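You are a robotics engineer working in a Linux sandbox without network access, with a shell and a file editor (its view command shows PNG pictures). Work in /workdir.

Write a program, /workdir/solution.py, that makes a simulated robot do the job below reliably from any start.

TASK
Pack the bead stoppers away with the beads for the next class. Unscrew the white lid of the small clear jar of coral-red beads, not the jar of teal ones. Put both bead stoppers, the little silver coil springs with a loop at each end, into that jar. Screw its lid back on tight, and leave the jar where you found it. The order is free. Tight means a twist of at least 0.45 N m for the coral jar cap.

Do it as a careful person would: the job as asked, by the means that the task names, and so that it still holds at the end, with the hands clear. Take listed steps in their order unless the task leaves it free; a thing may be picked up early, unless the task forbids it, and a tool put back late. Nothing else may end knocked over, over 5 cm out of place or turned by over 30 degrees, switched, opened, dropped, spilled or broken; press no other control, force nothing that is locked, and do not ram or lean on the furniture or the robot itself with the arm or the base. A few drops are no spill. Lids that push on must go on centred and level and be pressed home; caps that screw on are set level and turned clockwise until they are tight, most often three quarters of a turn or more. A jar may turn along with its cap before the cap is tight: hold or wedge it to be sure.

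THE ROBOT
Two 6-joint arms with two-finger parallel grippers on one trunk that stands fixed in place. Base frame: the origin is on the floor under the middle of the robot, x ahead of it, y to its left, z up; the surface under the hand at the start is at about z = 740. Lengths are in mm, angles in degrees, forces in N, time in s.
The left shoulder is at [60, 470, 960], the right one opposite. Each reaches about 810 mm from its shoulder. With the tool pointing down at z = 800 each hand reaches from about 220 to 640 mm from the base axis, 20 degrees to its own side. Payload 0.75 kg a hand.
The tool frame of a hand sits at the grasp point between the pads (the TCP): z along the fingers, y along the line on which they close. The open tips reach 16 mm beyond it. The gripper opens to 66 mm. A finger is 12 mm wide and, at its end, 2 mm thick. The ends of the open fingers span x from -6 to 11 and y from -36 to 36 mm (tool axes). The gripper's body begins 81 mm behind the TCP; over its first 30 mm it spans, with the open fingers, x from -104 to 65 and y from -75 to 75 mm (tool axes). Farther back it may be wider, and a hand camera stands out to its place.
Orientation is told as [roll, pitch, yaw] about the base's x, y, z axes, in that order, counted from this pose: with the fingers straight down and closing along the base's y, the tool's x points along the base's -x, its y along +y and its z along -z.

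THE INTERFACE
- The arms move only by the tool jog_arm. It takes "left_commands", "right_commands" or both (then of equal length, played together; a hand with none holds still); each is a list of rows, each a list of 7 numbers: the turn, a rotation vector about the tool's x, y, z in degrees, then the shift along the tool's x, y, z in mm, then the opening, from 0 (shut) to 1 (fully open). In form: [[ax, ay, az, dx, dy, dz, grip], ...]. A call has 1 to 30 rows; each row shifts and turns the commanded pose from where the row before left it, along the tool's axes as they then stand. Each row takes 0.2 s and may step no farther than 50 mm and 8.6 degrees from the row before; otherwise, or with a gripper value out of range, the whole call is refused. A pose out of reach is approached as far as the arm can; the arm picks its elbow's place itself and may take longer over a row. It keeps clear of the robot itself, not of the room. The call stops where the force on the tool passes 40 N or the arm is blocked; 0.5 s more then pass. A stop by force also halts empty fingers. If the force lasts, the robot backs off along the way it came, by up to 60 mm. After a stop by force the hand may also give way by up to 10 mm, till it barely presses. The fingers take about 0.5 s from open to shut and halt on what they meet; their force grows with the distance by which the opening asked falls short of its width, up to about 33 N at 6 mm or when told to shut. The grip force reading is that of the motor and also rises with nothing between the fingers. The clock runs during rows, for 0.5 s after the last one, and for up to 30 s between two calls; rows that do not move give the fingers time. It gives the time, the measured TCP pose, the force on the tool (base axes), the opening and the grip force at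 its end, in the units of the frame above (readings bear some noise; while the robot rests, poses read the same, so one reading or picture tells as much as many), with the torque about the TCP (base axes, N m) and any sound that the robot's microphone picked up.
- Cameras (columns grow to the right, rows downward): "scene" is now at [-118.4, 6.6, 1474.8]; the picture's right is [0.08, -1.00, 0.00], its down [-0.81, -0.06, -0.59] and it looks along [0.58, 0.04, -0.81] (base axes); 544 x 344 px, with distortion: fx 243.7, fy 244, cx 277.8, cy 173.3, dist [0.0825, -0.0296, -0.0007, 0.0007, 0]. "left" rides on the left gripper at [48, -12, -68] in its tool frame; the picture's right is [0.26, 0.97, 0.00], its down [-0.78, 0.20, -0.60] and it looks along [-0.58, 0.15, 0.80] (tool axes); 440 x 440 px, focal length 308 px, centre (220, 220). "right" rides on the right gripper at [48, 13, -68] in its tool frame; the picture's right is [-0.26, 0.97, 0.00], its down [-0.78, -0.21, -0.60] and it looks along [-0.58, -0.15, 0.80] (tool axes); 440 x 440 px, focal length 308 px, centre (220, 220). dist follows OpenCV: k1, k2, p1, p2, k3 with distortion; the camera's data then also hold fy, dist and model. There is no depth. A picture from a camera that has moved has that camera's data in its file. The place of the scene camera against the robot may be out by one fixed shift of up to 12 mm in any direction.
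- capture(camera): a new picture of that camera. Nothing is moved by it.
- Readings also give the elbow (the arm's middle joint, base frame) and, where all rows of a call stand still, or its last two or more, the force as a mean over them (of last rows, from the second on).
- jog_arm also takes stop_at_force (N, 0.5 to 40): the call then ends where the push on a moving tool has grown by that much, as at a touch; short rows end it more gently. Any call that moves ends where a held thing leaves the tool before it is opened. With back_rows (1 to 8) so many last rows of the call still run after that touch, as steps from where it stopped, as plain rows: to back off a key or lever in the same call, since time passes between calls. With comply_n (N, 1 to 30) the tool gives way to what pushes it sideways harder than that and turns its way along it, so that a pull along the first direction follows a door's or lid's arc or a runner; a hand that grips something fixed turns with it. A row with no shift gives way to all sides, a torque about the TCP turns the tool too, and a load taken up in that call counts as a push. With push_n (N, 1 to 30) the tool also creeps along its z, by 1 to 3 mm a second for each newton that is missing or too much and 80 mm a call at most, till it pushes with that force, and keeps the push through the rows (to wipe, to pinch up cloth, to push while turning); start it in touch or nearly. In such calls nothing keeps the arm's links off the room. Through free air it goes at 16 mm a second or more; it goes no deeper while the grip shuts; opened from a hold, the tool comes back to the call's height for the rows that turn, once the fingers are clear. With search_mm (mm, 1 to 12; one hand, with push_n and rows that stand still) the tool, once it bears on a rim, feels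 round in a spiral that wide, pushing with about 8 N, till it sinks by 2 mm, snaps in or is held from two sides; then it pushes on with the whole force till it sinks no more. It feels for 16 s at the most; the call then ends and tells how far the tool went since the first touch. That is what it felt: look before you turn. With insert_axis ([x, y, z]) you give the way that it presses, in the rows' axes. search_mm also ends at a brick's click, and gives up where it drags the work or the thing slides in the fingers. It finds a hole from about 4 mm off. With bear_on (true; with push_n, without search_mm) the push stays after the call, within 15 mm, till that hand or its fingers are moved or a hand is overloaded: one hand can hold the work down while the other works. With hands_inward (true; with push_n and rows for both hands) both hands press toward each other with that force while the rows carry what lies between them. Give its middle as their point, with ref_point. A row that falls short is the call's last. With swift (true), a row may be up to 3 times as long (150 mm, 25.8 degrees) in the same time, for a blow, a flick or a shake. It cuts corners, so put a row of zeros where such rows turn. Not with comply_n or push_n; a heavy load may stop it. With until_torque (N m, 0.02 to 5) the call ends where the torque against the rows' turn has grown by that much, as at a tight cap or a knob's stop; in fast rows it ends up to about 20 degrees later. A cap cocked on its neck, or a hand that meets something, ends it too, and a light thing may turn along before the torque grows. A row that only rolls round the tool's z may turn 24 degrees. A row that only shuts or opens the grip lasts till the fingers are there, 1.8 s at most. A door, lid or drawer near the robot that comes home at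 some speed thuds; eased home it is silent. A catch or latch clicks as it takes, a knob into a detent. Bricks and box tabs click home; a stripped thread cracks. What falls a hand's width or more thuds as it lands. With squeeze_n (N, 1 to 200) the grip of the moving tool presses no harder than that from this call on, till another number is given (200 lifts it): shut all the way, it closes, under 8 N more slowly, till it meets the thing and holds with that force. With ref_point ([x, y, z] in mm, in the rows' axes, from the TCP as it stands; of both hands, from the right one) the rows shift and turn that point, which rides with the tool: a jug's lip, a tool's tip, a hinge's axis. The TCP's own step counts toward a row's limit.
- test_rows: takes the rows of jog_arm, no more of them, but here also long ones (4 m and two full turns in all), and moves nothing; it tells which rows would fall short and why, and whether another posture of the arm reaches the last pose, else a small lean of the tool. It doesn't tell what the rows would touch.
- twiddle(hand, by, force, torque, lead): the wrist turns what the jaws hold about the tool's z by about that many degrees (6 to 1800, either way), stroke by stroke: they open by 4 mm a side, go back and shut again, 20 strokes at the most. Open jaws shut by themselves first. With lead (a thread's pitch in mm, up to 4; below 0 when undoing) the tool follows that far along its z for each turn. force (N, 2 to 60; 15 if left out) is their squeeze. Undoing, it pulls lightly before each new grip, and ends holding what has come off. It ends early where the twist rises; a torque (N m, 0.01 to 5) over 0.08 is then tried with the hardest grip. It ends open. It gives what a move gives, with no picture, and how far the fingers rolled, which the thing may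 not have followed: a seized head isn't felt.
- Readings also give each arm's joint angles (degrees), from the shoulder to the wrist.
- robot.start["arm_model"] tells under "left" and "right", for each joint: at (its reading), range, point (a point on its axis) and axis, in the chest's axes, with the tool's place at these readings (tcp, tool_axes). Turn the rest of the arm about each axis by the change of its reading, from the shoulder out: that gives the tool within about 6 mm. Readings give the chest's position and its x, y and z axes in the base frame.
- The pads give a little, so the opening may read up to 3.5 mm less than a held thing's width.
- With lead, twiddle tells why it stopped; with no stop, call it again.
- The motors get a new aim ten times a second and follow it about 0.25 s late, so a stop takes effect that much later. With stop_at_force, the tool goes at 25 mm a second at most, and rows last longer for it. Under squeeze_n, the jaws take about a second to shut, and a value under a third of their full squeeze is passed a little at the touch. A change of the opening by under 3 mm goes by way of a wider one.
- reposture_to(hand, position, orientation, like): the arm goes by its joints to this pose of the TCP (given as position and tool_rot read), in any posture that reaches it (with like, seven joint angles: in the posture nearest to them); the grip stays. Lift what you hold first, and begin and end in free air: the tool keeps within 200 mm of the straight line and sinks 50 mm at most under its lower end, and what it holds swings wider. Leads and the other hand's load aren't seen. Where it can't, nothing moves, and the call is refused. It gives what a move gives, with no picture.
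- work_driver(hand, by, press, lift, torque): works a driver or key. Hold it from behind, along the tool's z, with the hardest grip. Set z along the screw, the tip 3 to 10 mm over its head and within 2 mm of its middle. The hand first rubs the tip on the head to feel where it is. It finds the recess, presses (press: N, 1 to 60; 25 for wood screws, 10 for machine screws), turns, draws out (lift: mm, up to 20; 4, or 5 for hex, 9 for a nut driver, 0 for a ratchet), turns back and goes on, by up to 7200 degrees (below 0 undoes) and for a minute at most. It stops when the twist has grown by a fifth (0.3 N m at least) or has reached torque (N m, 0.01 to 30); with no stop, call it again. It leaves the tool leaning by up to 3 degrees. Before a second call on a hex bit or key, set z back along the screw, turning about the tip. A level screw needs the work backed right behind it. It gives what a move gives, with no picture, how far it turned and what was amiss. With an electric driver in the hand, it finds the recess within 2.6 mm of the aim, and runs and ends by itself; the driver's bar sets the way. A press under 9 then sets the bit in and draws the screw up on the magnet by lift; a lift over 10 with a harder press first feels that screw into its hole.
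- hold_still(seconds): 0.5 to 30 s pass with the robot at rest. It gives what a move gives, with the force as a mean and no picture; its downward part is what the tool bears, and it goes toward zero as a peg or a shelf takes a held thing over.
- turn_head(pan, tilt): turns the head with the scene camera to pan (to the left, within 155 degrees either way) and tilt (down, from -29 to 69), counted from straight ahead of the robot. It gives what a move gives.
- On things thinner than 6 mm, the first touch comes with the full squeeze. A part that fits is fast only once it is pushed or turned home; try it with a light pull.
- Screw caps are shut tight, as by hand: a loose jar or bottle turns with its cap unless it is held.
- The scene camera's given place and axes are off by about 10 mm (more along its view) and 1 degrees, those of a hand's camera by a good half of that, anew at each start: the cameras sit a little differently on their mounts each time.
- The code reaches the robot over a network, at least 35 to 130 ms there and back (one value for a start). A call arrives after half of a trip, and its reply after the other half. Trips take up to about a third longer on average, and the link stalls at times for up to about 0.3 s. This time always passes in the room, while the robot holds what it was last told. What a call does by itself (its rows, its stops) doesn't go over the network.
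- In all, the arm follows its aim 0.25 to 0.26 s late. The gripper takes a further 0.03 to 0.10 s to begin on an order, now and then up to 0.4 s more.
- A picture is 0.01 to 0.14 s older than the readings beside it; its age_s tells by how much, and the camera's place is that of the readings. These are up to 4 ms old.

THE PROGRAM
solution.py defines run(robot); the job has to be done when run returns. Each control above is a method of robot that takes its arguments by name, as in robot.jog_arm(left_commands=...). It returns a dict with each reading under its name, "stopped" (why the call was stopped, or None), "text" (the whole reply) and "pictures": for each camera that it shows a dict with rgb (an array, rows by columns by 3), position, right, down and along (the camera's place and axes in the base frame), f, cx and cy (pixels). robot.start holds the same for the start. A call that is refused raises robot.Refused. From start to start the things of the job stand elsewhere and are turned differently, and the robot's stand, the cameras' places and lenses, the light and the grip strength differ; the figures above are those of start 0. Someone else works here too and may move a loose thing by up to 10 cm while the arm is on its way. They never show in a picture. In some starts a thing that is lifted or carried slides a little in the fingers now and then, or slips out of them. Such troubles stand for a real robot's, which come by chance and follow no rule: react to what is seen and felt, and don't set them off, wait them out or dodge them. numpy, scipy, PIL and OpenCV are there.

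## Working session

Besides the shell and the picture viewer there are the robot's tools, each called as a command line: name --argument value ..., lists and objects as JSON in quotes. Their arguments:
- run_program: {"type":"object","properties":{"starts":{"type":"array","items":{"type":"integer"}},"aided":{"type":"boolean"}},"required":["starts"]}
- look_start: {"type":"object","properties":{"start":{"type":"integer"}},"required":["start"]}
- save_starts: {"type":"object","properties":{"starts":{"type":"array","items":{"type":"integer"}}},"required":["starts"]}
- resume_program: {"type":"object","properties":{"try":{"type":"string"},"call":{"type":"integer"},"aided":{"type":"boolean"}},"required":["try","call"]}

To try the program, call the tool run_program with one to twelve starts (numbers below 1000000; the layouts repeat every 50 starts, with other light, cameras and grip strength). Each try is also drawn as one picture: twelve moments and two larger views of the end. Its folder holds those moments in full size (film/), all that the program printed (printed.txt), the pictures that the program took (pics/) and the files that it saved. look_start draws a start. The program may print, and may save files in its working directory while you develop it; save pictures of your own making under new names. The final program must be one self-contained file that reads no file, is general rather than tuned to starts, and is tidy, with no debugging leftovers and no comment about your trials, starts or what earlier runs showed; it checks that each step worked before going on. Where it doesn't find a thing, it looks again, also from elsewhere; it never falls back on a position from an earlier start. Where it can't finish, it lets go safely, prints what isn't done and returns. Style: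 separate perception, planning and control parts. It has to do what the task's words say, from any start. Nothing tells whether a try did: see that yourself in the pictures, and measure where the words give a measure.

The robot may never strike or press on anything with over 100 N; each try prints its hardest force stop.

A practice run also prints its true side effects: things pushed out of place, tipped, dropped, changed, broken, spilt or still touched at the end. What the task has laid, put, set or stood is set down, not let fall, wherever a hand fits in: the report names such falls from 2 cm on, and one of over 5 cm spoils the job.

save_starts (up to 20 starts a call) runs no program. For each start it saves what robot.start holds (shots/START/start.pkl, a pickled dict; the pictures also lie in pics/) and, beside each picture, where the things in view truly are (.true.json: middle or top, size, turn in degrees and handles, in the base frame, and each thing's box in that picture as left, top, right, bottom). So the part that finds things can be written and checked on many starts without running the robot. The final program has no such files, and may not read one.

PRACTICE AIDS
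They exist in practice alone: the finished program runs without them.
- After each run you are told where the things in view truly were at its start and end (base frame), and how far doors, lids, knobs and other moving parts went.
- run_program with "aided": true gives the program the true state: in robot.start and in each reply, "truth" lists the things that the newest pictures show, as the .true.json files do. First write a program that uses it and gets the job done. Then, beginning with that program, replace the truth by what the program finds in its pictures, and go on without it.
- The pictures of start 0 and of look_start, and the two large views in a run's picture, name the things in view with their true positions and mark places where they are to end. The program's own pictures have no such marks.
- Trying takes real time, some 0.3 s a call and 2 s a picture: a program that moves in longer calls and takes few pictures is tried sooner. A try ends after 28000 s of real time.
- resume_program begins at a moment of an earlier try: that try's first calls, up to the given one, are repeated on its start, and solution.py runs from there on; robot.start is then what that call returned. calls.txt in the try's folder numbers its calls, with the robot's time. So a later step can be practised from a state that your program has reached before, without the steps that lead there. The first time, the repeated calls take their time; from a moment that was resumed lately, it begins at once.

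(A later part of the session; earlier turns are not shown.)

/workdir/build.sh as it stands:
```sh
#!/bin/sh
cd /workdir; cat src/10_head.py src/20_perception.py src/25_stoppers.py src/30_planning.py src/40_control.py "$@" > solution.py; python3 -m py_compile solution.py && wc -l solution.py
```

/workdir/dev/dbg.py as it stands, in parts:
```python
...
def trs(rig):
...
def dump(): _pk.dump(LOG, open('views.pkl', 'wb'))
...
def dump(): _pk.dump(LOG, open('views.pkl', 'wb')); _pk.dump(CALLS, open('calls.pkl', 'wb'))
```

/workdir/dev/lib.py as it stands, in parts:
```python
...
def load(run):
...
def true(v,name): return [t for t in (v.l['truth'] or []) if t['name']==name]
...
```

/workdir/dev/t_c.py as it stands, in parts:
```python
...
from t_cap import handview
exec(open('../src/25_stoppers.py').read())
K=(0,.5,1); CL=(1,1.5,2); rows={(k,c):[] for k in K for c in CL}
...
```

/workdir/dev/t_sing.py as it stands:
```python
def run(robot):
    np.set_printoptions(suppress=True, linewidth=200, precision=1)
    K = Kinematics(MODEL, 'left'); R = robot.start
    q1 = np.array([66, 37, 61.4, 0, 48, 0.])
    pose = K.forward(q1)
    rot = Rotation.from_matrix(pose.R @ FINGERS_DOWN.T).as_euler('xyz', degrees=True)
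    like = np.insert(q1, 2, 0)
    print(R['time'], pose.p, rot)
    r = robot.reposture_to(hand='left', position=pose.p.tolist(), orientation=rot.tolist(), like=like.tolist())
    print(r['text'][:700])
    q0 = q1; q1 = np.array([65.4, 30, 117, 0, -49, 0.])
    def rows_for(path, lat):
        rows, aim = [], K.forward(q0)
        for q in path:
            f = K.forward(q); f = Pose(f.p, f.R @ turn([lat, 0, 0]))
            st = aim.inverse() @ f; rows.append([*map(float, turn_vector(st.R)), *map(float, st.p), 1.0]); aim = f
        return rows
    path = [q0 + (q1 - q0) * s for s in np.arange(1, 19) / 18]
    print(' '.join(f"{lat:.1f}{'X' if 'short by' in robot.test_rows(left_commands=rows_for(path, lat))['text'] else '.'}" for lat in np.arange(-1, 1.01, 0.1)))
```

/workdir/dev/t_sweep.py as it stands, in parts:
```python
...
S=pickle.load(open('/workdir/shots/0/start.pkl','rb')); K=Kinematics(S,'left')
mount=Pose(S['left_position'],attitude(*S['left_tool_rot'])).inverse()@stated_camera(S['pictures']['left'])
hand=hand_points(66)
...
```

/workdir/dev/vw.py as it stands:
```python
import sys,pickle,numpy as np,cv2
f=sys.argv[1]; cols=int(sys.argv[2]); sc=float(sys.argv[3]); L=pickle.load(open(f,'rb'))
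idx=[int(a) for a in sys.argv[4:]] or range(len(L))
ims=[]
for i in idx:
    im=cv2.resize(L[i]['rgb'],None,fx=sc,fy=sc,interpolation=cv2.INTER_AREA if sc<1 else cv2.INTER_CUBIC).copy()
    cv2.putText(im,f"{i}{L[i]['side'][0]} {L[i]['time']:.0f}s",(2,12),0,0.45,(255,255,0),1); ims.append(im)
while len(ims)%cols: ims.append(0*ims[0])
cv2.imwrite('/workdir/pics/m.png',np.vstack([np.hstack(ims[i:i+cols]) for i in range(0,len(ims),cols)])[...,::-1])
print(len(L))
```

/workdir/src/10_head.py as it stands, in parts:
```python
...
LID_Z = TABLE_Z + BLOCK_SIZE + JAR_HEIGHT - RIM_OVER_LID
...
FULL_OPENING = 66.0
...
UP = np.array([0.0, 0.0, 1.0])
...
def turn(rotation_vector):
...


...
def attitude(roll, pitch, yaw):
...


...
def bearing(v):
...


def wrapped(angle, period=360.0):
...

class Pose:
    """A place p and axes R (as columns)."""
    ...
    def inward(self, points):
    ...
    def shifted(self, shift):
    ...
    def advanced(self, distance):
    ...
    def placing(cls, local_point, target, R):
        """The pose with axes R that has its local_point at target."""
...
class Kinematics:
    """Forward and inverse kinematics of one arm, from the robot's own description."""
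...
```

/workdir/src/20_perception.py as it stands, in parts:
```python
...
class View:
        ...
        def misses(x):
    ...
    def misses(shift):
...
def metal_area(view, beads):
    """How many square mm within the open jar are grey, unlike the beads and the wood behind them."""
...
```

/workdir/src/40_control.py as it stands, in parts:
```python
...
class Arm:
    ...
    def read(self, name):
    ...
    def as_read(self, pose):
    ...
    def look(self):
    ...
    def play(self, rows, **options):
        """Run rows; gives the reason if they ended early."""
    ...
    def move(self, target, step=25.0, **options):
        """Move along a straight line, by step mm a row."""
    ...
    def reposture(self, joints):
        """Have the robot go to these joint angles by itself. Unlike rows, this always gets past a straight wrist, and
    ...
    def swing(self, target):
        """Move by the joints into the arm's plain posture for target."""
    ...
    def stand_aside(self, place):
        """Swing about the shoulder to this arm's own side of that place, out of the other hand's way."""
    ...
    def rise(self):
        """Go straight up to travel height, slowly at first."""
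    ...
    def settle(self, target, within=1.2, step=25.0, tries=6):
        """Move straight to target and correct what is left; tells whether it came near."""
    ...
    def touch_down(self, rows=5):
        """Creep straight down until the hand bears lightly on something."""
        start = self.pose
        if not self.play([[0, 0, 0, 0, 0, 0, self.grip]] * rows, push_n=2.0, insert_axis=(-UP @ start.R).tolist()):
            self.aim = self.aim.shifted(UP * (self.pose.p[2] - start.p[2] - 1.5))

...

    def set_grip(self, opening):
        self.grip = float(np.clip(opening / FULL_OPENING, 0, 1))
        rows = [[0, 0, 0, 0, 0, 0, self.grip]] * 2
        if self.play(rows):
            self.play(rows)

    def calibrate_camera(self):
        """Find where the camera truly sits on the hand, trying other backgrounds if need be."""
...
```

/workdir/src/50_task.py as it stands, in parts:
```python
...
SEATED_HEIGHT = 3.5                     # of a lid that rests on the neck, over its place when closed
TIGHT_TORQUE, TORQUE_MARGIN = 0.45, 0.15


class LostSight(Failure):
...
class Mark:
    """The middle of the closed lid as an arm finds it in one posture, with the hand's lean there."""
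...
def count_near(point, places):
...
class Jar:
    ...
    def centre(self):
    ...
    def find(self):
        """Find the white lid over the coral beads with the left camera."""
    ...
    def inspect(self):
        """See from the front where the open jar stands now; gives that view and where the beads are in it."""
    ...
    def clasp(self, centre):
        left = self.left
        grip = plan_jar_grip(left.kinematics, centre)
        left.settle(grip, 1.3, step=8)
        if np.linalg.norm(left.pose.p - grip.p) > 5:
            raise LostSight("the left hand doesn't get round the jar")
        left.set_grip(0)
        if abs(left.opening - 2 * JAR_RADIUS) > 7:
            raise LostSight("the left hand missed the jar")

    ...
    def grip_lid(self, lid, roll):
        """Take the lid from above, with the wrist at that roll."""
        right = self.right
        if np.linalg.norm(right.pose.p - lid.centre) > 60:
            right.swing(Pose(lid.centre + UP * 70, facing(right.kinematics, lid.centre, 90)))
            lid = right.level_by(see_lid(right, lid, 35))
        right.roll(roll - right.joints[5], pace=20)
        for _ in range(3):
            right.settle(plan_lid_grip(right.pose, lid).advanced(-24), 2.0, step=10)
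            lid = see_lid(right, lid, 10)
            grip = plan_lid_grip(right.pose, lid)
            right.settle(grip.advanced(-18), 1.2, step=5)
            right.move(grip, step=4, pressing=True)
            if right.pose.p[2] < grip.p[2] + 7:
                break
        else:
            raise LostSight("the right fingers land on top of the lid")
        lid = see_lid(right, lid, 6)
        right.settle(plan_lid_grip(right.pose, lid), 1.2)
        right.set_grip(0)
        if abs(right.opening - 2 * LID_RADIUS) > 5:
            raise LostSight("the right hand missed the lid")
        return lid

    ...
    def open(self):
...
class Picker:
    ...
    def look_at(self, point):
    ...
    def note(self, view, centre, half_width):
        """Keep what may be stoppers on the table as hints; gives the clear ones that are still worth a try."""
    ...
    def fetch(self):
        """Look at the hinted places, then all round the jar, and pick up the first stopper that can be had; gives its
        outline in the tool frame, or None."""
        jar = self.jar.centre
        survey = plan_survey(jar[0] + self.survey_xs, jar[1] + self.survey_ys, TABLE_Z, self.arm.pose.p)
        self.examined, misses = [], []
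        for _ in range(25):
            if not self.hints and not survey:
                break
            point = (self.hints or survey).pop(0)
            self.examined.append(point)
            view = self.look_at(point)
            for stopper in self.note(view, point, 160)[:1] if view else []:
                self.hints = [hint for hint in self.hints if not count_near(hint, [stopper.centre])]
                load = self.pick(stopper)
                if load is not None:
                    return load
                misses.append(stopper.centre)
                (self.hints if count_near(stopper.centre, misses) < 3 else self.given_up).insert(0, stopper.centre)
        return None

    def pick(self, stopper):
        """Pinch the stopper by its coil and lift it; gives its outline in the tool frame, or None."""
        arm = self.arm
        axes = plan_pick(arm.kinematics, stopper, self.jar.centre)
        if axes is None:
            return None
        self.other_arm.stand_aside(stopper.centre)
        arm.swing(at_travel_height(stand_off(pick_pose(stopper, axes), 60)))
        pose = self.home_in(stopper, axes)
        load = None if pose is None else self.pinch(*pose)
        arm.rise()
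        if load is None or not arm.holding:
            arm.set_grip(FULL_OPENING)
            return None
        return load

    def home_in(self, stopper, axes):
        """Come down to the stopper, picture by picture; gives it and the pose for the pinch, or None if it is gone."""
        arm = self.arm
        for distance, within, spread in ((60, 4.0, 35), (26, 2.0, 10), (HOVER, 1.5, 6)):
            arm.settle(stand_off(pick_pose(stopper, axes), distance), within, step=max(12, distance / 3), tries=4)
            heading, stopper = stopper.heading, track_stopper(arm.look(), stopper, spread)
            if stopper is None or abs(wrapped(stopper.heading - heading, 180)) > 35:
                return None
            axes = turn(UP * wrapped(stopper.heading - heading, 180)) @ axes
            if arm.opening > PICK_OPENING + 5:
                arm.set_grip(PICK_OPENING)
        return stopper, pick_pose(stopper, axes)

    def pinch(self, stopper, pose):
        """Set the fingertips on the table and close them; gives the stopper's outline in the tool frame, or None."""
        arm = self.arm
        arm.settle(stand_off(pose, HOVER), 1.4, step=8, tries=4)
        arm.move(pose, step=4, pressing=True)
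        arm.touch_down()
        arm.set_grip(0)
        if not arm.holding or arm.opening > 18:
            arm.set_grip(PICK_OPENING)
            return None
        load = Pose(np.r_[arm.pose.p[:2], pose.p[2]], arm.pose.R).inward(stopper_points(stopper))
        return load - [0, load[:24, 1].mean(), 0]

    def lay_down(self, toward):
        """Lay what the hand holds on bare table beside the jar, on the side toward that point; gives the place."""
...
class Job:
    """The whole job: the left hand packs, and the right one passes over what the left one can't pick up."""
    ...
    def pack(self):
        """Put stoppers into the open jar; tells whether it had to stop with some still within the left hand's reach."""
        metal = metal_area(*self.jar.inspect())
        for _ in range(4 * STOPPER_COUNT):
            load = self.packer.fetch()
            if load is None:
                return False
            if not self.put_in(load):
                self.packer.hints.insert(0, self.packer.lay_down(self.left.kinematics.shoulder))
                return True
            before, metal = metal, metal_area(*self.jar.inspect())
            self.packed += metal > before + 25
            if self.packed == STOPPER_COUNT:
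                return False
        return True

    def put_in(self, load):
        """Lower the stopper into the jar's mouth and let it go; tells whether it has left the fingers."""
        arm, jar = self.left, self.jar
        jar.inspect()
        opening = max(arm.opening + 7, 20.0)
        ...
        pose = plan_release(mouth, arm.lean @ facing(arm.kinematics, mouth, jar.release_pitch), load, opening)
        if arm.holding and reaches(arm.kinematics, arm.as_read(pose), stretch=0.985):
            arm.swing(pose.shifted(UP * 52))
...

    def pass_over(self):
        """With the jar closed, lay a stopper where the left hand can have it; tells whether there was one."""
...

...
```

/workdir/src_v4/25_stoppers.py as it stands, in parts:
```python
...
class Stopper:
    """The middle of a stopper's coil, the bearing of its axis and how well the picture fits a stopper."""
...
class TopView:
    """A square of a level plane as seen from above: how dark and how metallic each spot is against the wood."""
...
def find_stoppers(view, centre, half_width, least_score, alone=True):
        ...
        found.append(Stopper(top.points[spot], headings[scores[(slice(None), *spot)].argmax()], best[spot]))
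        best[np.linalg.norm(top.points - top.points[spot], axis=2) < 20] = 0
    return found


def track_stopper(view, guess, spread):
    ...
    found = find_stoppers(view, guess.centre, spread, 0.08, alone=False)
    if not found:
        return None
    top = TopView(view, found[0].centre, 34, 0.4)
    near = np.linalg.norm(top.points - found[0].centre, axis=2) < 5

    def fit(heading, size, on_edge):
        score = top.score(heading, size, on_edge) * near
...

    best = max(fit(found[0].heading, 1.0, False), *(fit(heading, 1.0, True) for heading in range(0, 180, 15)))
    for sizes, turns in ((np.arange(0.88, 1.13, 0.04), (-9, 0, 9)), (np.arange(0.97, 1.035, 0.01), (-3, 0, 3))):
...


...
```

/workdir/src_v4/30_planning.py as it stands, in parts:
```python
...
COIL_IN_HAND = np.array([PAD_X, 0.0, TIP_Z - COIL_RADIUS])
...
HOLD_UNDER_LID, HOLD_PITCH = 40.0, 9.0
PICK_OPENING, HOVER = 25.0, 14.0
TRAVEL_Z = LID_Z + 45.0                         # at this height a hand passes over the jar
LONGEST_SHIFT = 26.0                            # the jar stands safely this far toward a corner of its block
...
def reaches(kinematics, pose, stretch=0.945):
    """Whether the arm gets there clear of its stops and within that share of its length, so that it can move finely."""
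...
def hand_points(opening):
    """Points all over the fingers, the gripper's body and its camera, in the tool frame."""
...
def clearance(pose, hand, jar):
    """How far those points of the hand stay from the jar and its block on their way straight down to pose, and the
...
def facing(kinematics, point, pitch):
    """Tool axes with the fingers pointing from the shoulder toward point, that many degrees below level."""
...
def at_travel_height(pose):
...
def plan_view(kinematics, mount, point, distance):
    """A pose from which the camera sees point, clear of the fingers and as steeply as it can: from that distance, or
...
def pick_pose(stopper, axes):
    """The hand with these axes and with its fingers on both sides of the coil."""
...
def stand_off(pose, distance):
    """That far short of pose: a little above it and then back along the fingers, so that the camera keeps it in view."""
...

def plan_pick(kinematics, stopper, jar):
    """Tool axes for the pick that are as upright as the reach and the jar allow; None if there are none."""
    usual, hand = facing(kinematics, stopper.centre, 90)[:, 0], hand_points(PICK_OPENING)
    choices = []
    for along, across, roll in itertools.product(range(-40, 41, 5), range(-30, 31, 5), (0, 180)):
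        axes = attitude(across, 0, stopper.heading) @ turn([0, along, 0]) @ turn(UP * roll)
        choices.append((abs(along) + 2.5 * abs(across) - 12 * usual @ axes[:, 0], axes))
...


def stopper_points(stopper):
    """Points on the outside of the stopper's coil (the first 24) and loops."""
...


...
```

View /workdir/pics/m.png

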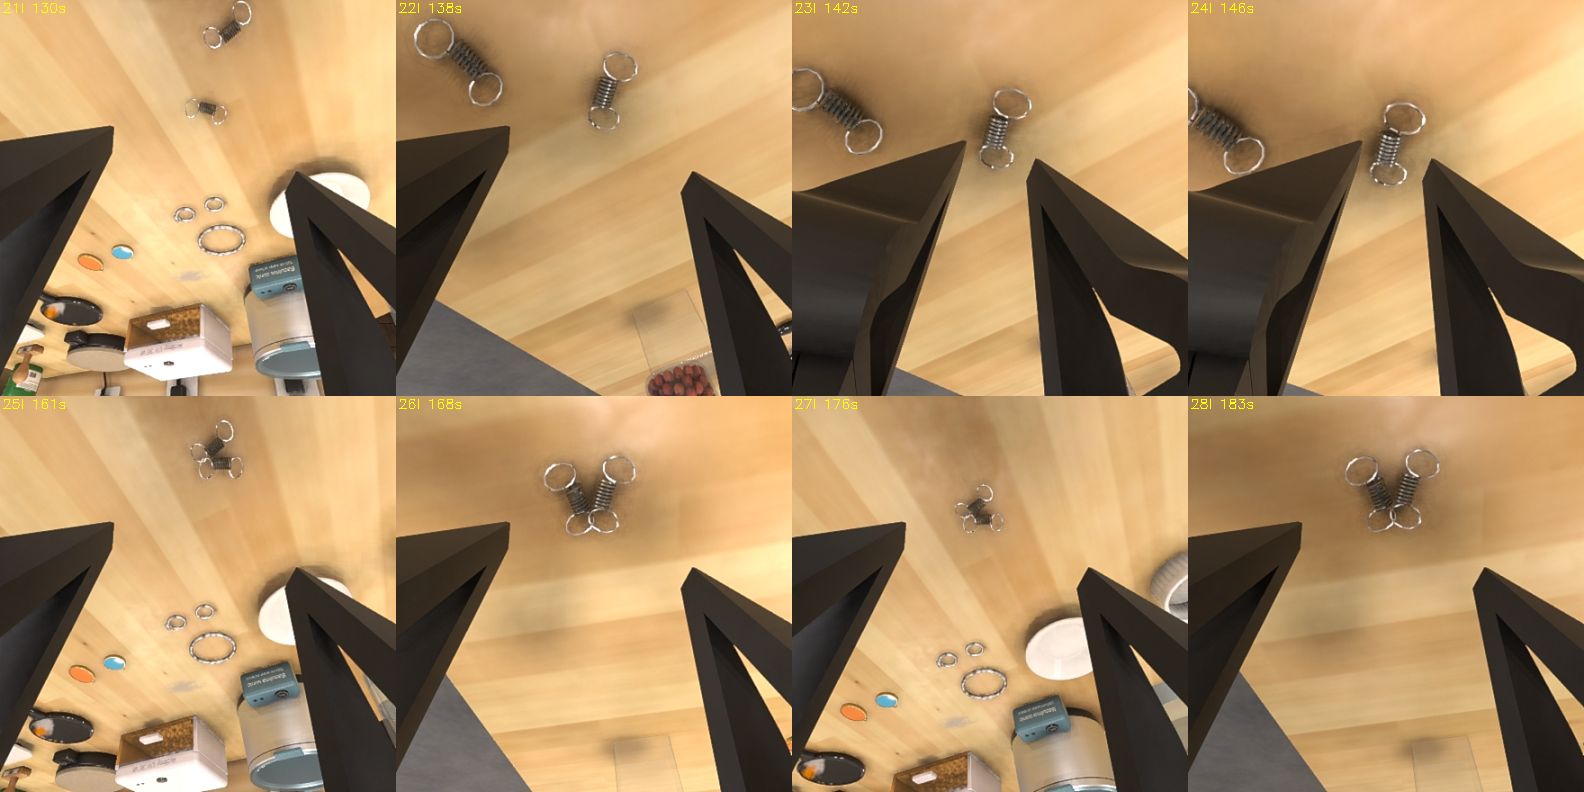

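```bash
cd /workdir/dev && cat > t_drop.py <<'E'
import pickle,glob,os,numpy as np,sys
np.set_printoptions(suppress=True,precision=0,linewidth=200)
n=0;ops=[]
for d in sorted(glob.glob('/workdir/runs/0*_start*')):
    run=os.path.basename(d)
    if run<sys.argv[1] or not os.path.exists(d+'/calls.pkl'): continue
    C=pickle.load(open(d+'/calls.pkl','rb')); V=pickle.load(open(d+'/views.pkl','rb'))
    for side in ('left','right'):
      held=None
      for k,c in enumerate(C):
        r=c['reply']; rows=c['args'].get(side+'_commands'); op=r[side+'_opening']; p=np.array(r[side+'_position'])
        if rows is None: continue
        if rows[-1][6]==0 and held is None and 4.5<op<20 and p[2]<770: held=(r['time'],op,p,k); seq=[op]; path=0; last=p
        elif held:
            path+=np.linalg.norm(p-last); last=p
            if abs(op-seq[-1])>1: seq.append(op)
            if rows[-1][6]>0: ops.append((held[1],0,seq[-2] if len(seq)>1 else seq[0])); held=None
            elif op<3:
                after=[v for v in V if v['time']>r['time']][:3]
                st=[np.array(t['centre']) for v in after[:1] for t in v['truth'] or [] if 'stopper' in t['name']]
                print(run,side[0],f"t{r['time']:.0f} +{r['time']-held[0]:.1f}s call+{k-held[3]} rows{len(rows)} {str(r['stopped'])[:18]} seq{seq} path{path:.0f} at{p} picked{held[2]} then{st}")
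                ops.append((held[1],1,seq[-2])); held=None
ops=np.array(ops)
for lo,hi in ((4,9.5),(9.5,13),(13,20)):
    m=(ops[:,0]>lo)&(ops[:,0]<=hi); print(lo,hi,m.sum(),ops[m,1].sum())
E
python3 t_drop.py 014; sed -n '/^18[0-9] /,/^25[0-9] /p' ../runs/023_start62/trace.txt | cut -c1-220 | head -40
```

```text
014_start33 l t248 +4.5s call+2 rows8 stopped in row 8 ( seq[14.8, 0.0] path149 at[437. -14. 913.] picked[440. -16. 763.] then[array([411.,  99., 748.])]
014_start7 l t180 +2.4s call+1 rows7 stopped in row 7 ( seq[13.8, 0.0] path24 at[402. 222. 782.] picked[403. 221. 758.] then[array([ 354., -103.,  836.]), array([405., 224., 745.])]
016_start14 l t183 +7.4s call+3 rows24 stopped in row 12  seq[8.4, 0.0] path251 at[472. -32. 920.] picked[528.  46. 763.] then[array([407., -23., 745.])]
023_start38 l t155 +3.6s call+2 rows9 stopped in row 6 ( seq[10.4, 0.0] path106 at[479.  48. 864.] picked[478.  47. 758.] then[array([430.,  86., 745.]), array([450.,  85., 747.])]
023_start62 l t194 +1.5s call+1 rows7 stopped in row 5 ( seq[14.5, 0.2] path22 at[308. 168. 778.] picked[307. 170. 756.] then[array([301., 180., 745.])]
023_start62 l t228 +7.7s call+3 rows14 stopped in row 13  seq[14.5, 0.0] path414 at[348. -78. 904.] picked[299. 172. 756.] then[array([ 399., -156.,  840.])]
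023_start65 l t149 +8.6s call+4 rows4 stopped in row 3 ( seq[14.3, 0.1] path432 at[360. -45. 930.] picked[354. 223. 758.] then[array([501., -28., 745.])]
4 9.5 15 1.0
9.5 13 1 1.0
13 20 101 5.0
```

```bash
cd /workdir && sed -n '/ close /,$p' runs/023_start38/trace.txt | cut -c1-200 | grep -v "note  op" | head -60; cd dev; python3 vw.py ../runs/023_start38/views.pkl 4 0.9 54 55 57 58 61 62 63 65
```

```text
338 close  op 65.9/65.9 v53  
   !! left 340.1 left hand out of reach, approached as far as the arm can F[-2.7, 0.7, -8.7] T[-0.29, -0.28, 0.06] q[ 61.3  21.7 101.2   1.   -1.5  12.5]
   !! reposture left 340.1 -> 342.9 moved [  0.6   4.5 -48.7  -1.5 102.5  50.2]
350 note st[422.   99.  744.7] h105 s0.13 op 65.9/65.9 v54  
   r settle<4.0 n1 miss[1.7 1.4 1.2] q[49.9 66.3] 
   track st[423.   94.5 750.2] h105 s0.25 [10.4  6.2 62.8] v55
   r settle<2.0 n1 miss[ 0.2 -1.5 -1. ] q[55.  61.4] 
   track st[423.7  94.7 748.7] h105 s0.20 [ 5.8  5.2 36.5] v56
   r settle<1.5 n2 miss[ 0.  -0.1 -0.5] q[57.9 58.1] 
   track st[423.6  91.3 750.4] h108 s0.18 [ 9.2  6.  19.9] v57
   r settle<1.4 n2 miss[ 0.1 -0.1 -0. ] q[57.1 58.9] 
376 pinch  op 65.9/25.1 v57  
382 pick  op 65.9/66.0 v57  ead jar[452, -200, 836]y-85t0 jar cap[452, -200, 869]y-21t0 stopper[438, 86, 745]y101t0 stopper[475, 72, 744]y-46t133
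385 note st[430.  102.  744.7] h105 s0.20 st[470.   93.  744.7] h135 s0.08 op 65.9/66.0 v58  
   r settle<4.0 n1 miss[1.5 0.9 0.5] q[51.4 64.9] 
   track st[427.4  97.3 750.8] h105 s0.30 [-2.6 -8.8 60.6] v59
   r settle<2.0 n1 miss[-1.7 -0.3  0.5] q[55.7 60.8] 
   track st[427.5  97.2 751.7] h105 s0.27 [-1.  -5.  35.5] v60
   r settle<1.5 n1 miss[ 0.2 -0.7 -0.4] q[58.4 57.4] 
   track st[428.7  97.  750.9] h105 s0.27 [-0.5 -6.3 24. ] v61
   r settle<1.4 n0 miss[-1.  -0.5  0.5] q[58.4 57.4] 
408 pinch  op 65.9/24.6 v61  
413 pick  op 65.9/65.7 v61  ead jar[452, -200, 836]y-85t0 jar cap[452, -200, 869]y-21t0 stopper[455, 94, 745]y110t0 stopper[481, 72, 744]y-63t133
419 note st[447.  110.  744.7] h105 s0.17 st[471.   89.  744.7] h300 s0.12 op 65.9/65.7 v62  
   r settle<4.0 n1 miss[-0.1 -0.6  0. ] q[51.7 66.4] 
   track st[450.   97.7 750.1] h111 s0.28 [16.9  3.8 58. ] v63
   r settle<2.0 n1 miss[ 1.  -0.5  0.3] q[57.6 58.6] 
   track st[452.6  98.5 746.5] h108 s0.27 [10.5  5.8 38.4] v64
   r settle<1.5 n2 miss[ 0.7 -0.1 -0.9] q[60.8 55.1] 
   track st[452.2  98.9 747. ] h108 s0.22 [ 7.5  6.2 21.3] v65
   r settle<1.4 n1 miss[-0.5  0.3 -0.8] q[60.8 55. ] 
444 pinch  op 65.9/24.6 v65  
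449 pick  op 65.9/66.0 v65  ead jar[452, -200, 836]y-85t0 jar cap[452, -200, 869]y-21t0 stopper[478, 107, 745]y88t0 stopper[490, 72, 744]y-98t133
471 fetch  op 65.9/66.0 v71  
471 pass_over False op 65.9/66.0 v71  
471 do  op 65.9/66.0 v71  
471 wind_down  op 65.9/66.0 v71  
72
```

View /workdir/pics/m.png

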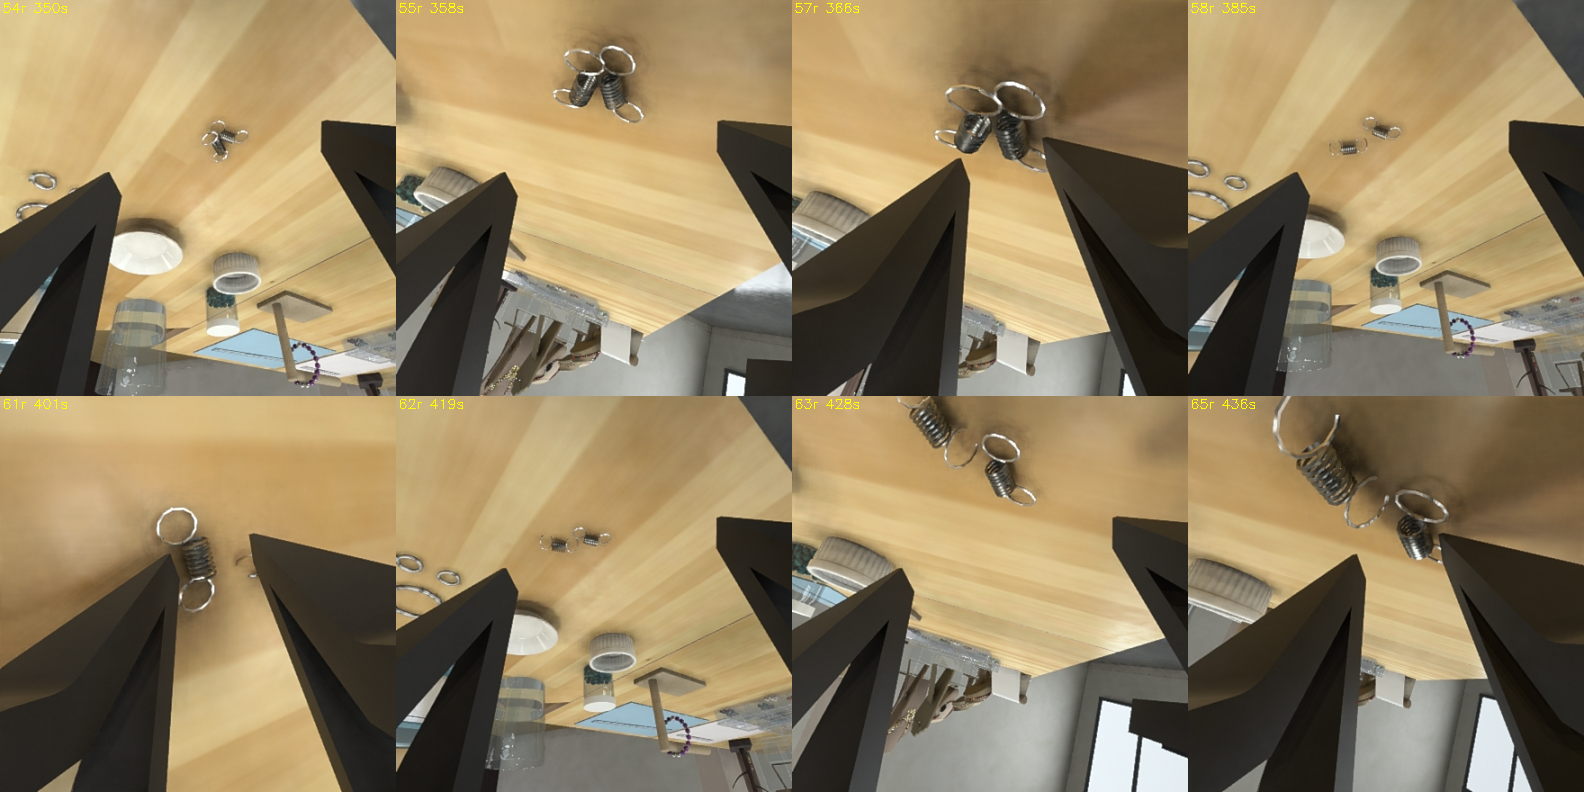

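```bash
cd /workdir/dev && cat > t_pinch.py <<'E'
from lib import *
import os
R=[]
for d in sorted(glob.glob('/workdir/runs/0*_start*')):
    run=os.path.basename(d)
    if run<sys.argv[1] or not os.path.exists(d+'/calls.pkl'): continue
    C=pickle.load(open(d+'/calls.pkl','rb'))
    for k,c in enumerate(C):
        if 'insert_axis' not in c['args']: continue
        side='left' if 'left_commands' in c['args'] else 'right'
        if c['args'][side+'_commands'][0][6]==0: continue
        r=c['reply']; A=attitude(*r[side+'_tool_rot'])
        n=k+1
        while C[n+1]['args'].get(side+'_commands') and np.abs(C[n+1]['args'][side+'_commands']).max()==0: n+=1
        R.append((abs(np.degrees(np.arcsin(A[2,1]))),np.degrees(np.arcsin(A[2,0])),C[n]['reply'][side+'_opening'],run,side,r['time']))
R.sort()
for lo,hi in ((0,3),(3,7),(7,12),(12,17),(17,22),(22,40)):
    print(lo,hi,[f"{r[2]:.0f}" + ('' if 7<r[2]<16 else f'({r[3]} {r[4][0]} {r[5]:.0f})') for r in R if lo<=r[0]<hi].__repr__().replace("'",""))
print([(round(r[1]),r[2]) for r in R if r[2]<13])
E
python3 t_pinch.py 014
```

```text
0 3 [14, 14, 14, 15, 14, 18(018_start26 l 208), 14, 14, 14, 14, 14, 14, 14, 14, 14, 14, 14, 14, 14, 15, 15, 15, 14, 14, 14, 15, 15, 8, 14, 15, 8, 14, 14, 14, 14, 14, 14, 14, 14, 15, 14, 14, 14, 15, 14, 14, 15, 14, 14, 15, 14, 14, 14, 14, 14, 15, 14, 14, 14, 14, 14, 14, 14, 14, 14, 15, 15, 14, 14, 15, 14, 15, 14, 14, 14, 14, 14, 8, 8, 8]
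3 7 [14, 15, 14, 14, 15, 14, 8, 14, 14, 14, 14, 14, 14, 14, 14, 14]
7 12 [8, 10]
12 17 [8, 8]
17 22 [9, 8, 8]
22 40 [0(023_start38 r 374), 0(023_start38 r 442), 0(023_start38 r 405)]
[(1, 8.1), (-1, 7.8), (-8, 7.9), (2, 7.7), (2, 7.9), (0, 7.9), (3, 8.0), (3, 10.4), (-39, 7.8), (-29, 8.2), (-8, 8.6), (-8, 8.1), (4, 8.4), (-17, 0.1), (-26, 0.0), (12, 0.1)]
```

```bash
cd /workdir && python3 - <<'E'
def sub(f,a,b):
    s=open(f).read(); assert s.count(a)==1,(f,a,s.count(a)); open(f,'w').write(s.replace(a,b))
P='src/25_stoppers.py'; L='src/30_planning.py'; C='src/40_control.py'; T='src/50_task.py'
sub(P,'''        best[np.linalg.norm(top.points - top.points[spot], axis=2) < 20] = 0
''','''        best[np.linalg.norm(top.points - top.points[spot], axis=2) < 11] = 0
''')
sub(P,'''    if not found:
        return None
    top = TopView(view, found[0].centre, 34, 0.4)
    near = np.linalg.norm(top.points - found[0].centre, axis=2) < 5
''','''    if not found:
        return None
    rough = max(found, key=lambda stopper: stopper.score * (2 - min(abs(wrapped(stopper.heading - guess.heading, 180)), 30) / 30))
    top = TopView(view, rough.centre, 34, 0.4)
    near = np.linalg.norm(top.points - rough.centre, axis=2) < 5
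''')
sub(P,"fit(found[0].heading, 1.0, False)","fit(rough.heading, 1.0, False)")
sub(L,'''PICK_OPENING, HOVER = 25.0, 14.0
''','''PICK_OPENING, WIDE_OPENING = 25.0, 48.0         # for a stopper that lies along the fingers, and for one that lies anyhow
HOVER = 14.0
''')
sub(L,'''def plan_pick(kinematics, stopper, jar):
    """Tool axes for the pick that are as upright as the reach and the jar allow; None if there are none."""
    usual, hand = facing(kinematics, stopper.centre, 90)[:, 0], hand_points(PICK_OPENING)
    choices = []
    for along, across, roll in itertools.product(range(-40, 41, 5), range(-30, 31, 5), (0, 180)):
''','''def plan_pick(kinematics, stopper, jar, opening=PICK_OPENING):
    """Tool axes for the pick that are as upright as the reach and the jar allow; None if there are none. The hand may
    lean far along the coil but little across it, as both fingertips must get down to the table."""
    usual, hand = facing(kinematics, stopper.centre, 90)[:, 0], hand_points(opening)
    choices = []
    for along, across, roll in itertools.product(range(-40, 41, 5), range(-15, 16, 5), (0, 180)):
''')
sub(L,'''def stopper_points(stopper):''','''def plan_draw(kinematics, centre, jar):
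    """Tool axes with which to take hold of a stopper whichever way it lies, and a shift along the table that brings it
    nearer to the shoulder or clear of the jar; None if there are none."""
    hand, outward = hand_points(WIDE_OPENING), bearing(centre - kinematics.shoulder)
    for aside in (0, 30, -30, 60, -60, 90):
        axes = plan_pick(kinematics, Stopper(centre, outward + aside, 1.0), jar, WIDE_OPENING)
        for veer in (0, 30, -30, 60, -60) if axes is not None else ():
            shift = turn(UP * (outward + veer)) @ [-DRAW_LENGTH, 0.0, 0.0]
            way = [Pose.placing(COIL_IN_HAND, centre + share * shift, axes) for share in (0.25, 0.5, 0.75, 1.0)]
            if centre[0] + shift[0] > min(centre[0], jar[0] - 90) and all(clearance(pose, hand, jar) > 8 for pose in way):
                return axes, shift
    return None


def stopper_points(stopper):''')
sub(L,"TRAVEL_Z = LID_Z","DRAW_LENGTH = 90.0\nTRAVEL_Z = LID_Z")
sub(T,'''                load = self.pick(stopper)
                if load is not None:
                    return load
                misses.append(stopper.centre)
                (self.hints if count_near(stopper.centre, misses) < 3 else self.given_up).insert(0, stopper.centre)
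        return None

    def pick(self, stopper):
        """Pinch the stopper by its coil and lift it; gives its outline in the tool frame, or None."""
        arm = self.arm
        axes = plan_pick(arm.kinematics, stopper, self.jar.centre)
        if axes is None:
            return None
        self.other_arm.stand_aside(stopper.centre)
        arm.swing(at_travel_height(stand_off(pick_pose(stopper, axes), 60)))
        pose = self.home_in(stopper, axes)
        load = None if pose is None else self.pinch(*pose)
        arm.rise()
        if load is None or not arm.holding:
            arm.set_grip(FULL_OPENING)
            return None
        return load

    def home_in(self, stopper, axes):
        """Come down to the stopper, picture by picture; gives it and the pose for the pinch, or None if it is gone."""
        arm = self.arm
''','''                axes = plan_pick(self.arm.kinematics, stopper, jar)
                load = None if axes is None else self.pick(stopper, axes)
                if load is not None:
                    return load
                place = self.draw_nearer(stopper) if axes is None else stopper.centre
                misses.append(place)
                (self.hints if count_near(place, misses) < 4 else self.given_up).insert(0, place)
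        return None

    def pick(self, stopper, axes):
        """Pinch the stopper across its coil and lift it; gives its outline in the tool frame, or None."""
        arm, load = self.arm, None
        stopper = self.pinch(stopper, axes, PICK_OPENING)
        if stopper and arm.holding and arm.opening < 18:
            load = Pose(np.r_[arm.pose.p[:2], pick_pose(stopper, axes).p[2]], arm.pose.R).inward(stopper_points(stopper))
        elif stopper:
            arm.set_grip(PICK_OPENING)
        arm.rise()
        if load is None or not arm.holding:
            arm.set_grip(FULL_OPENING)
            return None
        return load - [0, load[:24, 1].mean(), 0]

    def draw_nearer(self, stopper):
        """Move a stopper that can't be picked up as it lies, just above the table; gives where to look for it."""
        arm = self.arm
        plan = plan_draw(arm.kinematics, stopper.centre, self.jar.centre)
        if plan is None:
            return stopper.centre
        axes, shift = plan
        if self.pinch(stopper, axes, WIDE_OPENING) and arm.holding:
            lifted = arm.pose.shifted(UP * 9)
            arm.move(lifted, step=4)
            arm.move(lifted.shifted(shift), step=10)
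            arm.touch_down(rows=7)
        place = np.r_[arm.pose.p[:2], stopper.centre[2]]
        arm.set_grip(WIDE_OPENING)
        arm.rise()
        arm.set_grip(FULL_OPENING)
        return place

    def pinch(self, stopper, axes, opening):
        """Come down to the stopper picture by picture, set the fingertips on the table and close them; gives the
        stopper as last seen, or None if it is gone."""
        arm = self.arm
        self.other_arm.stand_aside(stopper.centre)
        arm.swing(at_travel_height(stand_off(pick_pose(stopper, axes), 60)))
''')
sub(T,'''            if arm.opening > PICK_OPENING + 5:
                arm.set_grip(PICK_OPENING)
        return stopper, pick_pose(stopper, axes)

    def pinch(self, stopper, pose):
        """Set the fingertips on the table and close them; gives the stopper's outline in the tool frame, or None."""
        arm = self.arm
        arm.settle(stand_off(pose, HOVER), 1.4, step=8, tries=4)
        arm.move(pose, step=4, pressing=True)
        arm.touch_down()
        arm.set_grip(0)
        if not arm.holding or arm.opening > 18:
            arm.set_grip(PICK_OPENING)
            return None
        load = Pose(np.r_[arm.pose.p[:2], pose.p[2]], arm.pose.R).inward(stopper_points(stopper))
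        return load - [0, load[:24, 1].mean(), 0]
''','''            if arm.opening > opening + 5:
                arm.set_grip(opening)
        arm.settle(stand_off(pick_pose(stopper, axes), HOVER), 1.4, step=8, tries=4)
        arm.move(pick_pose(stopper, axes), step=4, pressing=True)
        arm.touch_down()
        arm.shut(STOPPER_SQUEEZE)
        return stopper
''')
sub(T,'''TIGHT_TORQUE, TORQUE_MARGIN = 0.45, 0.15
''','''TIGHT_TORQUE, TORQUE_MARGIN = 0.45, 0.15
STOPPER_SQUEEZE, FULL_SQUEEZE = 10.0, 200.0
''')
s=open(T).read(); s=s.replace("left.set_grip(0)","left.shut(FULL_SQUEEZE)").replace("right.set_grip(0)","right.shut(FULL_SQUEEZE)"); open(T,'w').write(s)
sub(C,'''    def set_grip(self, opening):
        self.grip = float(np.clip(opening / FULL_OPENING, 0, 1))
        rows = [[0, 0, 0, 0, 0, 0, self.grip]] * 2
        if self.play(rows):
            self.play(rows)
''','''    def set_grip(self, opening, **options):
        self.grip = float(np.clip(opening / FULL_OPENING, 0, 1))
        rows = [[0, 0, 0, 0, 0, 0, self.grip]] * 2
        if self.play(rows, **options):
            self.play(rows, **options)

    def shut(self, squeeze):
        self.set_grip(0, squeeze_n=squeeze)
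''')
sub(T,'''            if not self.put_in(load):
                self.packer.hints.insert(0, self.packer.lay_down(self.left.kinematics.shoulder))
                return True
            before, metal = metal, metal_area(*self.jar.inspect())
            self.packed += metal > before + 25
''','''            let_go = self.put_in(load)
            if self.left.holding:
                self.packer.hints.insert(0, self.packer.lay_down(self.left.kinematics.shoulder))
                return True
            self.left.set_grip(FULL_OPENING)
            before, metal = metal, metal_area(*self.jar.inspect())
            self.packed += metal > before + (12 if let_go else 40)
''')
sub(T,'''        """Lower the stopper into the jar's mouth and let it go; tells whether it has left the fingers."""''','''        """Lower the stopper into the jar's mouth and let it go there; tells whether it got that far."""''')
s=open(T).read(); i=s.index("        if arm.holding and reaches(arm.kinematics, arm.as_read(pose), stretch=0.985):"); j=s.index("    def pass_over")
s=s[:i]+'''        if not arm.holding or not reaches(arm.kinematics, arm.as_read(pose), stretch=0.985):
            return False
        arm.swing(pose.shifted(UP * 52))
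        arm.move(pose.shifted(UP * 34), step=8)
        if arm.settle(pose.shifted(UP * 18), 2.0, step=8, tries=4):
            arm.settle(pose, 2.5, step=5, tries=4)
        arrived = arm.holding and np.linalg.norm((arm.pose.p - pose.p) * [1, 1, 0.4]) < 6
        if arrived:
            arm.set_grip(opening)
        arm.move(Pose([*arm.pose.p[:2], pose.p[2] + 35], arm.pose.R), step=8)
        return arrived

'''+s[j:]
open(T,'w').write(s)
E
cd dev && cat > t_reachmap.py <<'E'
from lib import *
S=pickle.load(open('/workdir/shots/0/start.pkl','rb')); K={s:Kinematics(S,s) for s in ('left','right')}
for n in range(40):
    T=[t for f in glob.glob(f'/workdir/shots/{n}/pics/*.true.json') for t in (lambda j: j if isinstance(j,list) else j.get('things',j.get('truth')))(json.load(open(f)))]
    def c(t): return np.array(t.get('centre',t.get('middle')))
    jar=[c(t) for t in T if t['name']=='coral bead jar'][0]*[1,1,0]+UP*LID_Z
    st={tuple(c(t)):t['yaw'] for t in T if 'stopper' in t['name']}
    out=''
    for p,h in st.items():
        s=Stopper(p,h,1); t=time.time(); a=plan_pick(K['left'],s,jar)
        out+=f" r{np.linalg.norm((s.centre-K['left'].shoulder)[:2]):.0f} "+(f"al{np.degrees(np.arcsin(a[2,0])):.0f} ac{np.degrees(np.arcsin(a[2,1])):.0f}" if a is not None else f"DRAW {plan_draw(K['left'],s.centre,jar)[1]}")+f' {time.time()-t:.1f}s |'
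    if 'DRAW' in out or out.count('ac0')+out.count('ac-0')<2: print(n,jar[:2],out)
E
python3 t_reachmap.py
```

```text
8 [ 450. -200.]  r558 al0 ac0 0.0s | r597 al0 ac10 0.0s |
14 [ 450. -200.]  r603 al-15 ac0 0.0s | r627 al-5 ac15 0.0s |
33 [ 450. -200.]  r452 al0 ac0 0.0s | r627 al-5 ac-15 0.0s |
35 [ 400. -200.]  r502 al0 ac0 0.0s | r635 al-0 ac15 0.1s |
38 [ 450. -200.]  r535 al0 ac0 0.0s | r602 al0 ac10 0.0s |
```

```bash
cd /workdir && cat > dev/t_carry.py <<'E'


def _exp(robot):
    global STOPPER_SQUEEZE
    job = Job(robot); left, jar, P = job.left, job.jar, job.packer; rig = jar.rig
    for arm in (job.left, job.right):
        arm.reposture(arm.joints); arm.calibrate_camera()
    P.note(left.look(), np.array([400.0, 100.0]), 220)
    lid = jar.find(); jar.top = Mark(left, lid.centre)
    front = plan_view(left.kinematics, left.mount, lid.centre - UP * 30, 200)
    rng = np.random.default_rng(int(lid.centre[0] * 100))
    for trial in range(8):
        STOPPER_SQUEEZE = (10.0, 200.0)[trial % 2] if MIX else 10.0
        note('## trial', trial, 'squeeze', STOPPER_SQUEEZE)
        if trial in DRAWS:
            point = P.hints[0] if P.hints else lid.centre * [1, 1, 0] + [0, 220, 745]
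            view = P.look_at(point); found = P.note(view, point, 160)
            if found:
                note('## before draw', trs(rig)); place = P.draw_nearer(found[0]); P.hints.insert(0, place)
                P.look_at(place); note('## after draw', place, trs(rig))
        load = P.fetch()
        if load is None: note('## none found'); break
        left.swing(front); left.settle(front, 2.5); left.swing(front.shifted(UP * 20).advanced(30)); left.swing(front)
        if not left.holding:
            left.set_grip(FULL_OPENING); continue
        while True:
            spot = Stopper(lid.centre * [1, 1, 0] + [rng.uniform(-60, 80), rng.uniform(150, 300), 744.7], rng.uniform(0, 180), 1)
            axes = plan_pick(left.kinematics, spot, lid.centre)
            if axes is not None and np.linalg.norm((spot.centre - left.kinematics.shoulder)[:2]) > 470: break
        pose = pick_pose(spot, axes)
        left.swing(at_travel_height(pose)); left.settle(pose.shifted(UP * 28), 4)
        left.move(pose.shifted(UP * 16), step=4, pressing=True); left.touch_down(rows=9)
        left.set_grip(left.opening + 16); left.rise(); left.set_grip(FULL_OPENING); P.hints.insert(0, spot.centre)
MIX, DRAWS = True, (2, 4, 6)
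def run(robot):
    try: _exp(robot)
    finally: dump()
E
./build.sh src/50_task.py dev/dbg.py dev/trace.py dev/t_carry.py
```

```text
1823 solution.py
```

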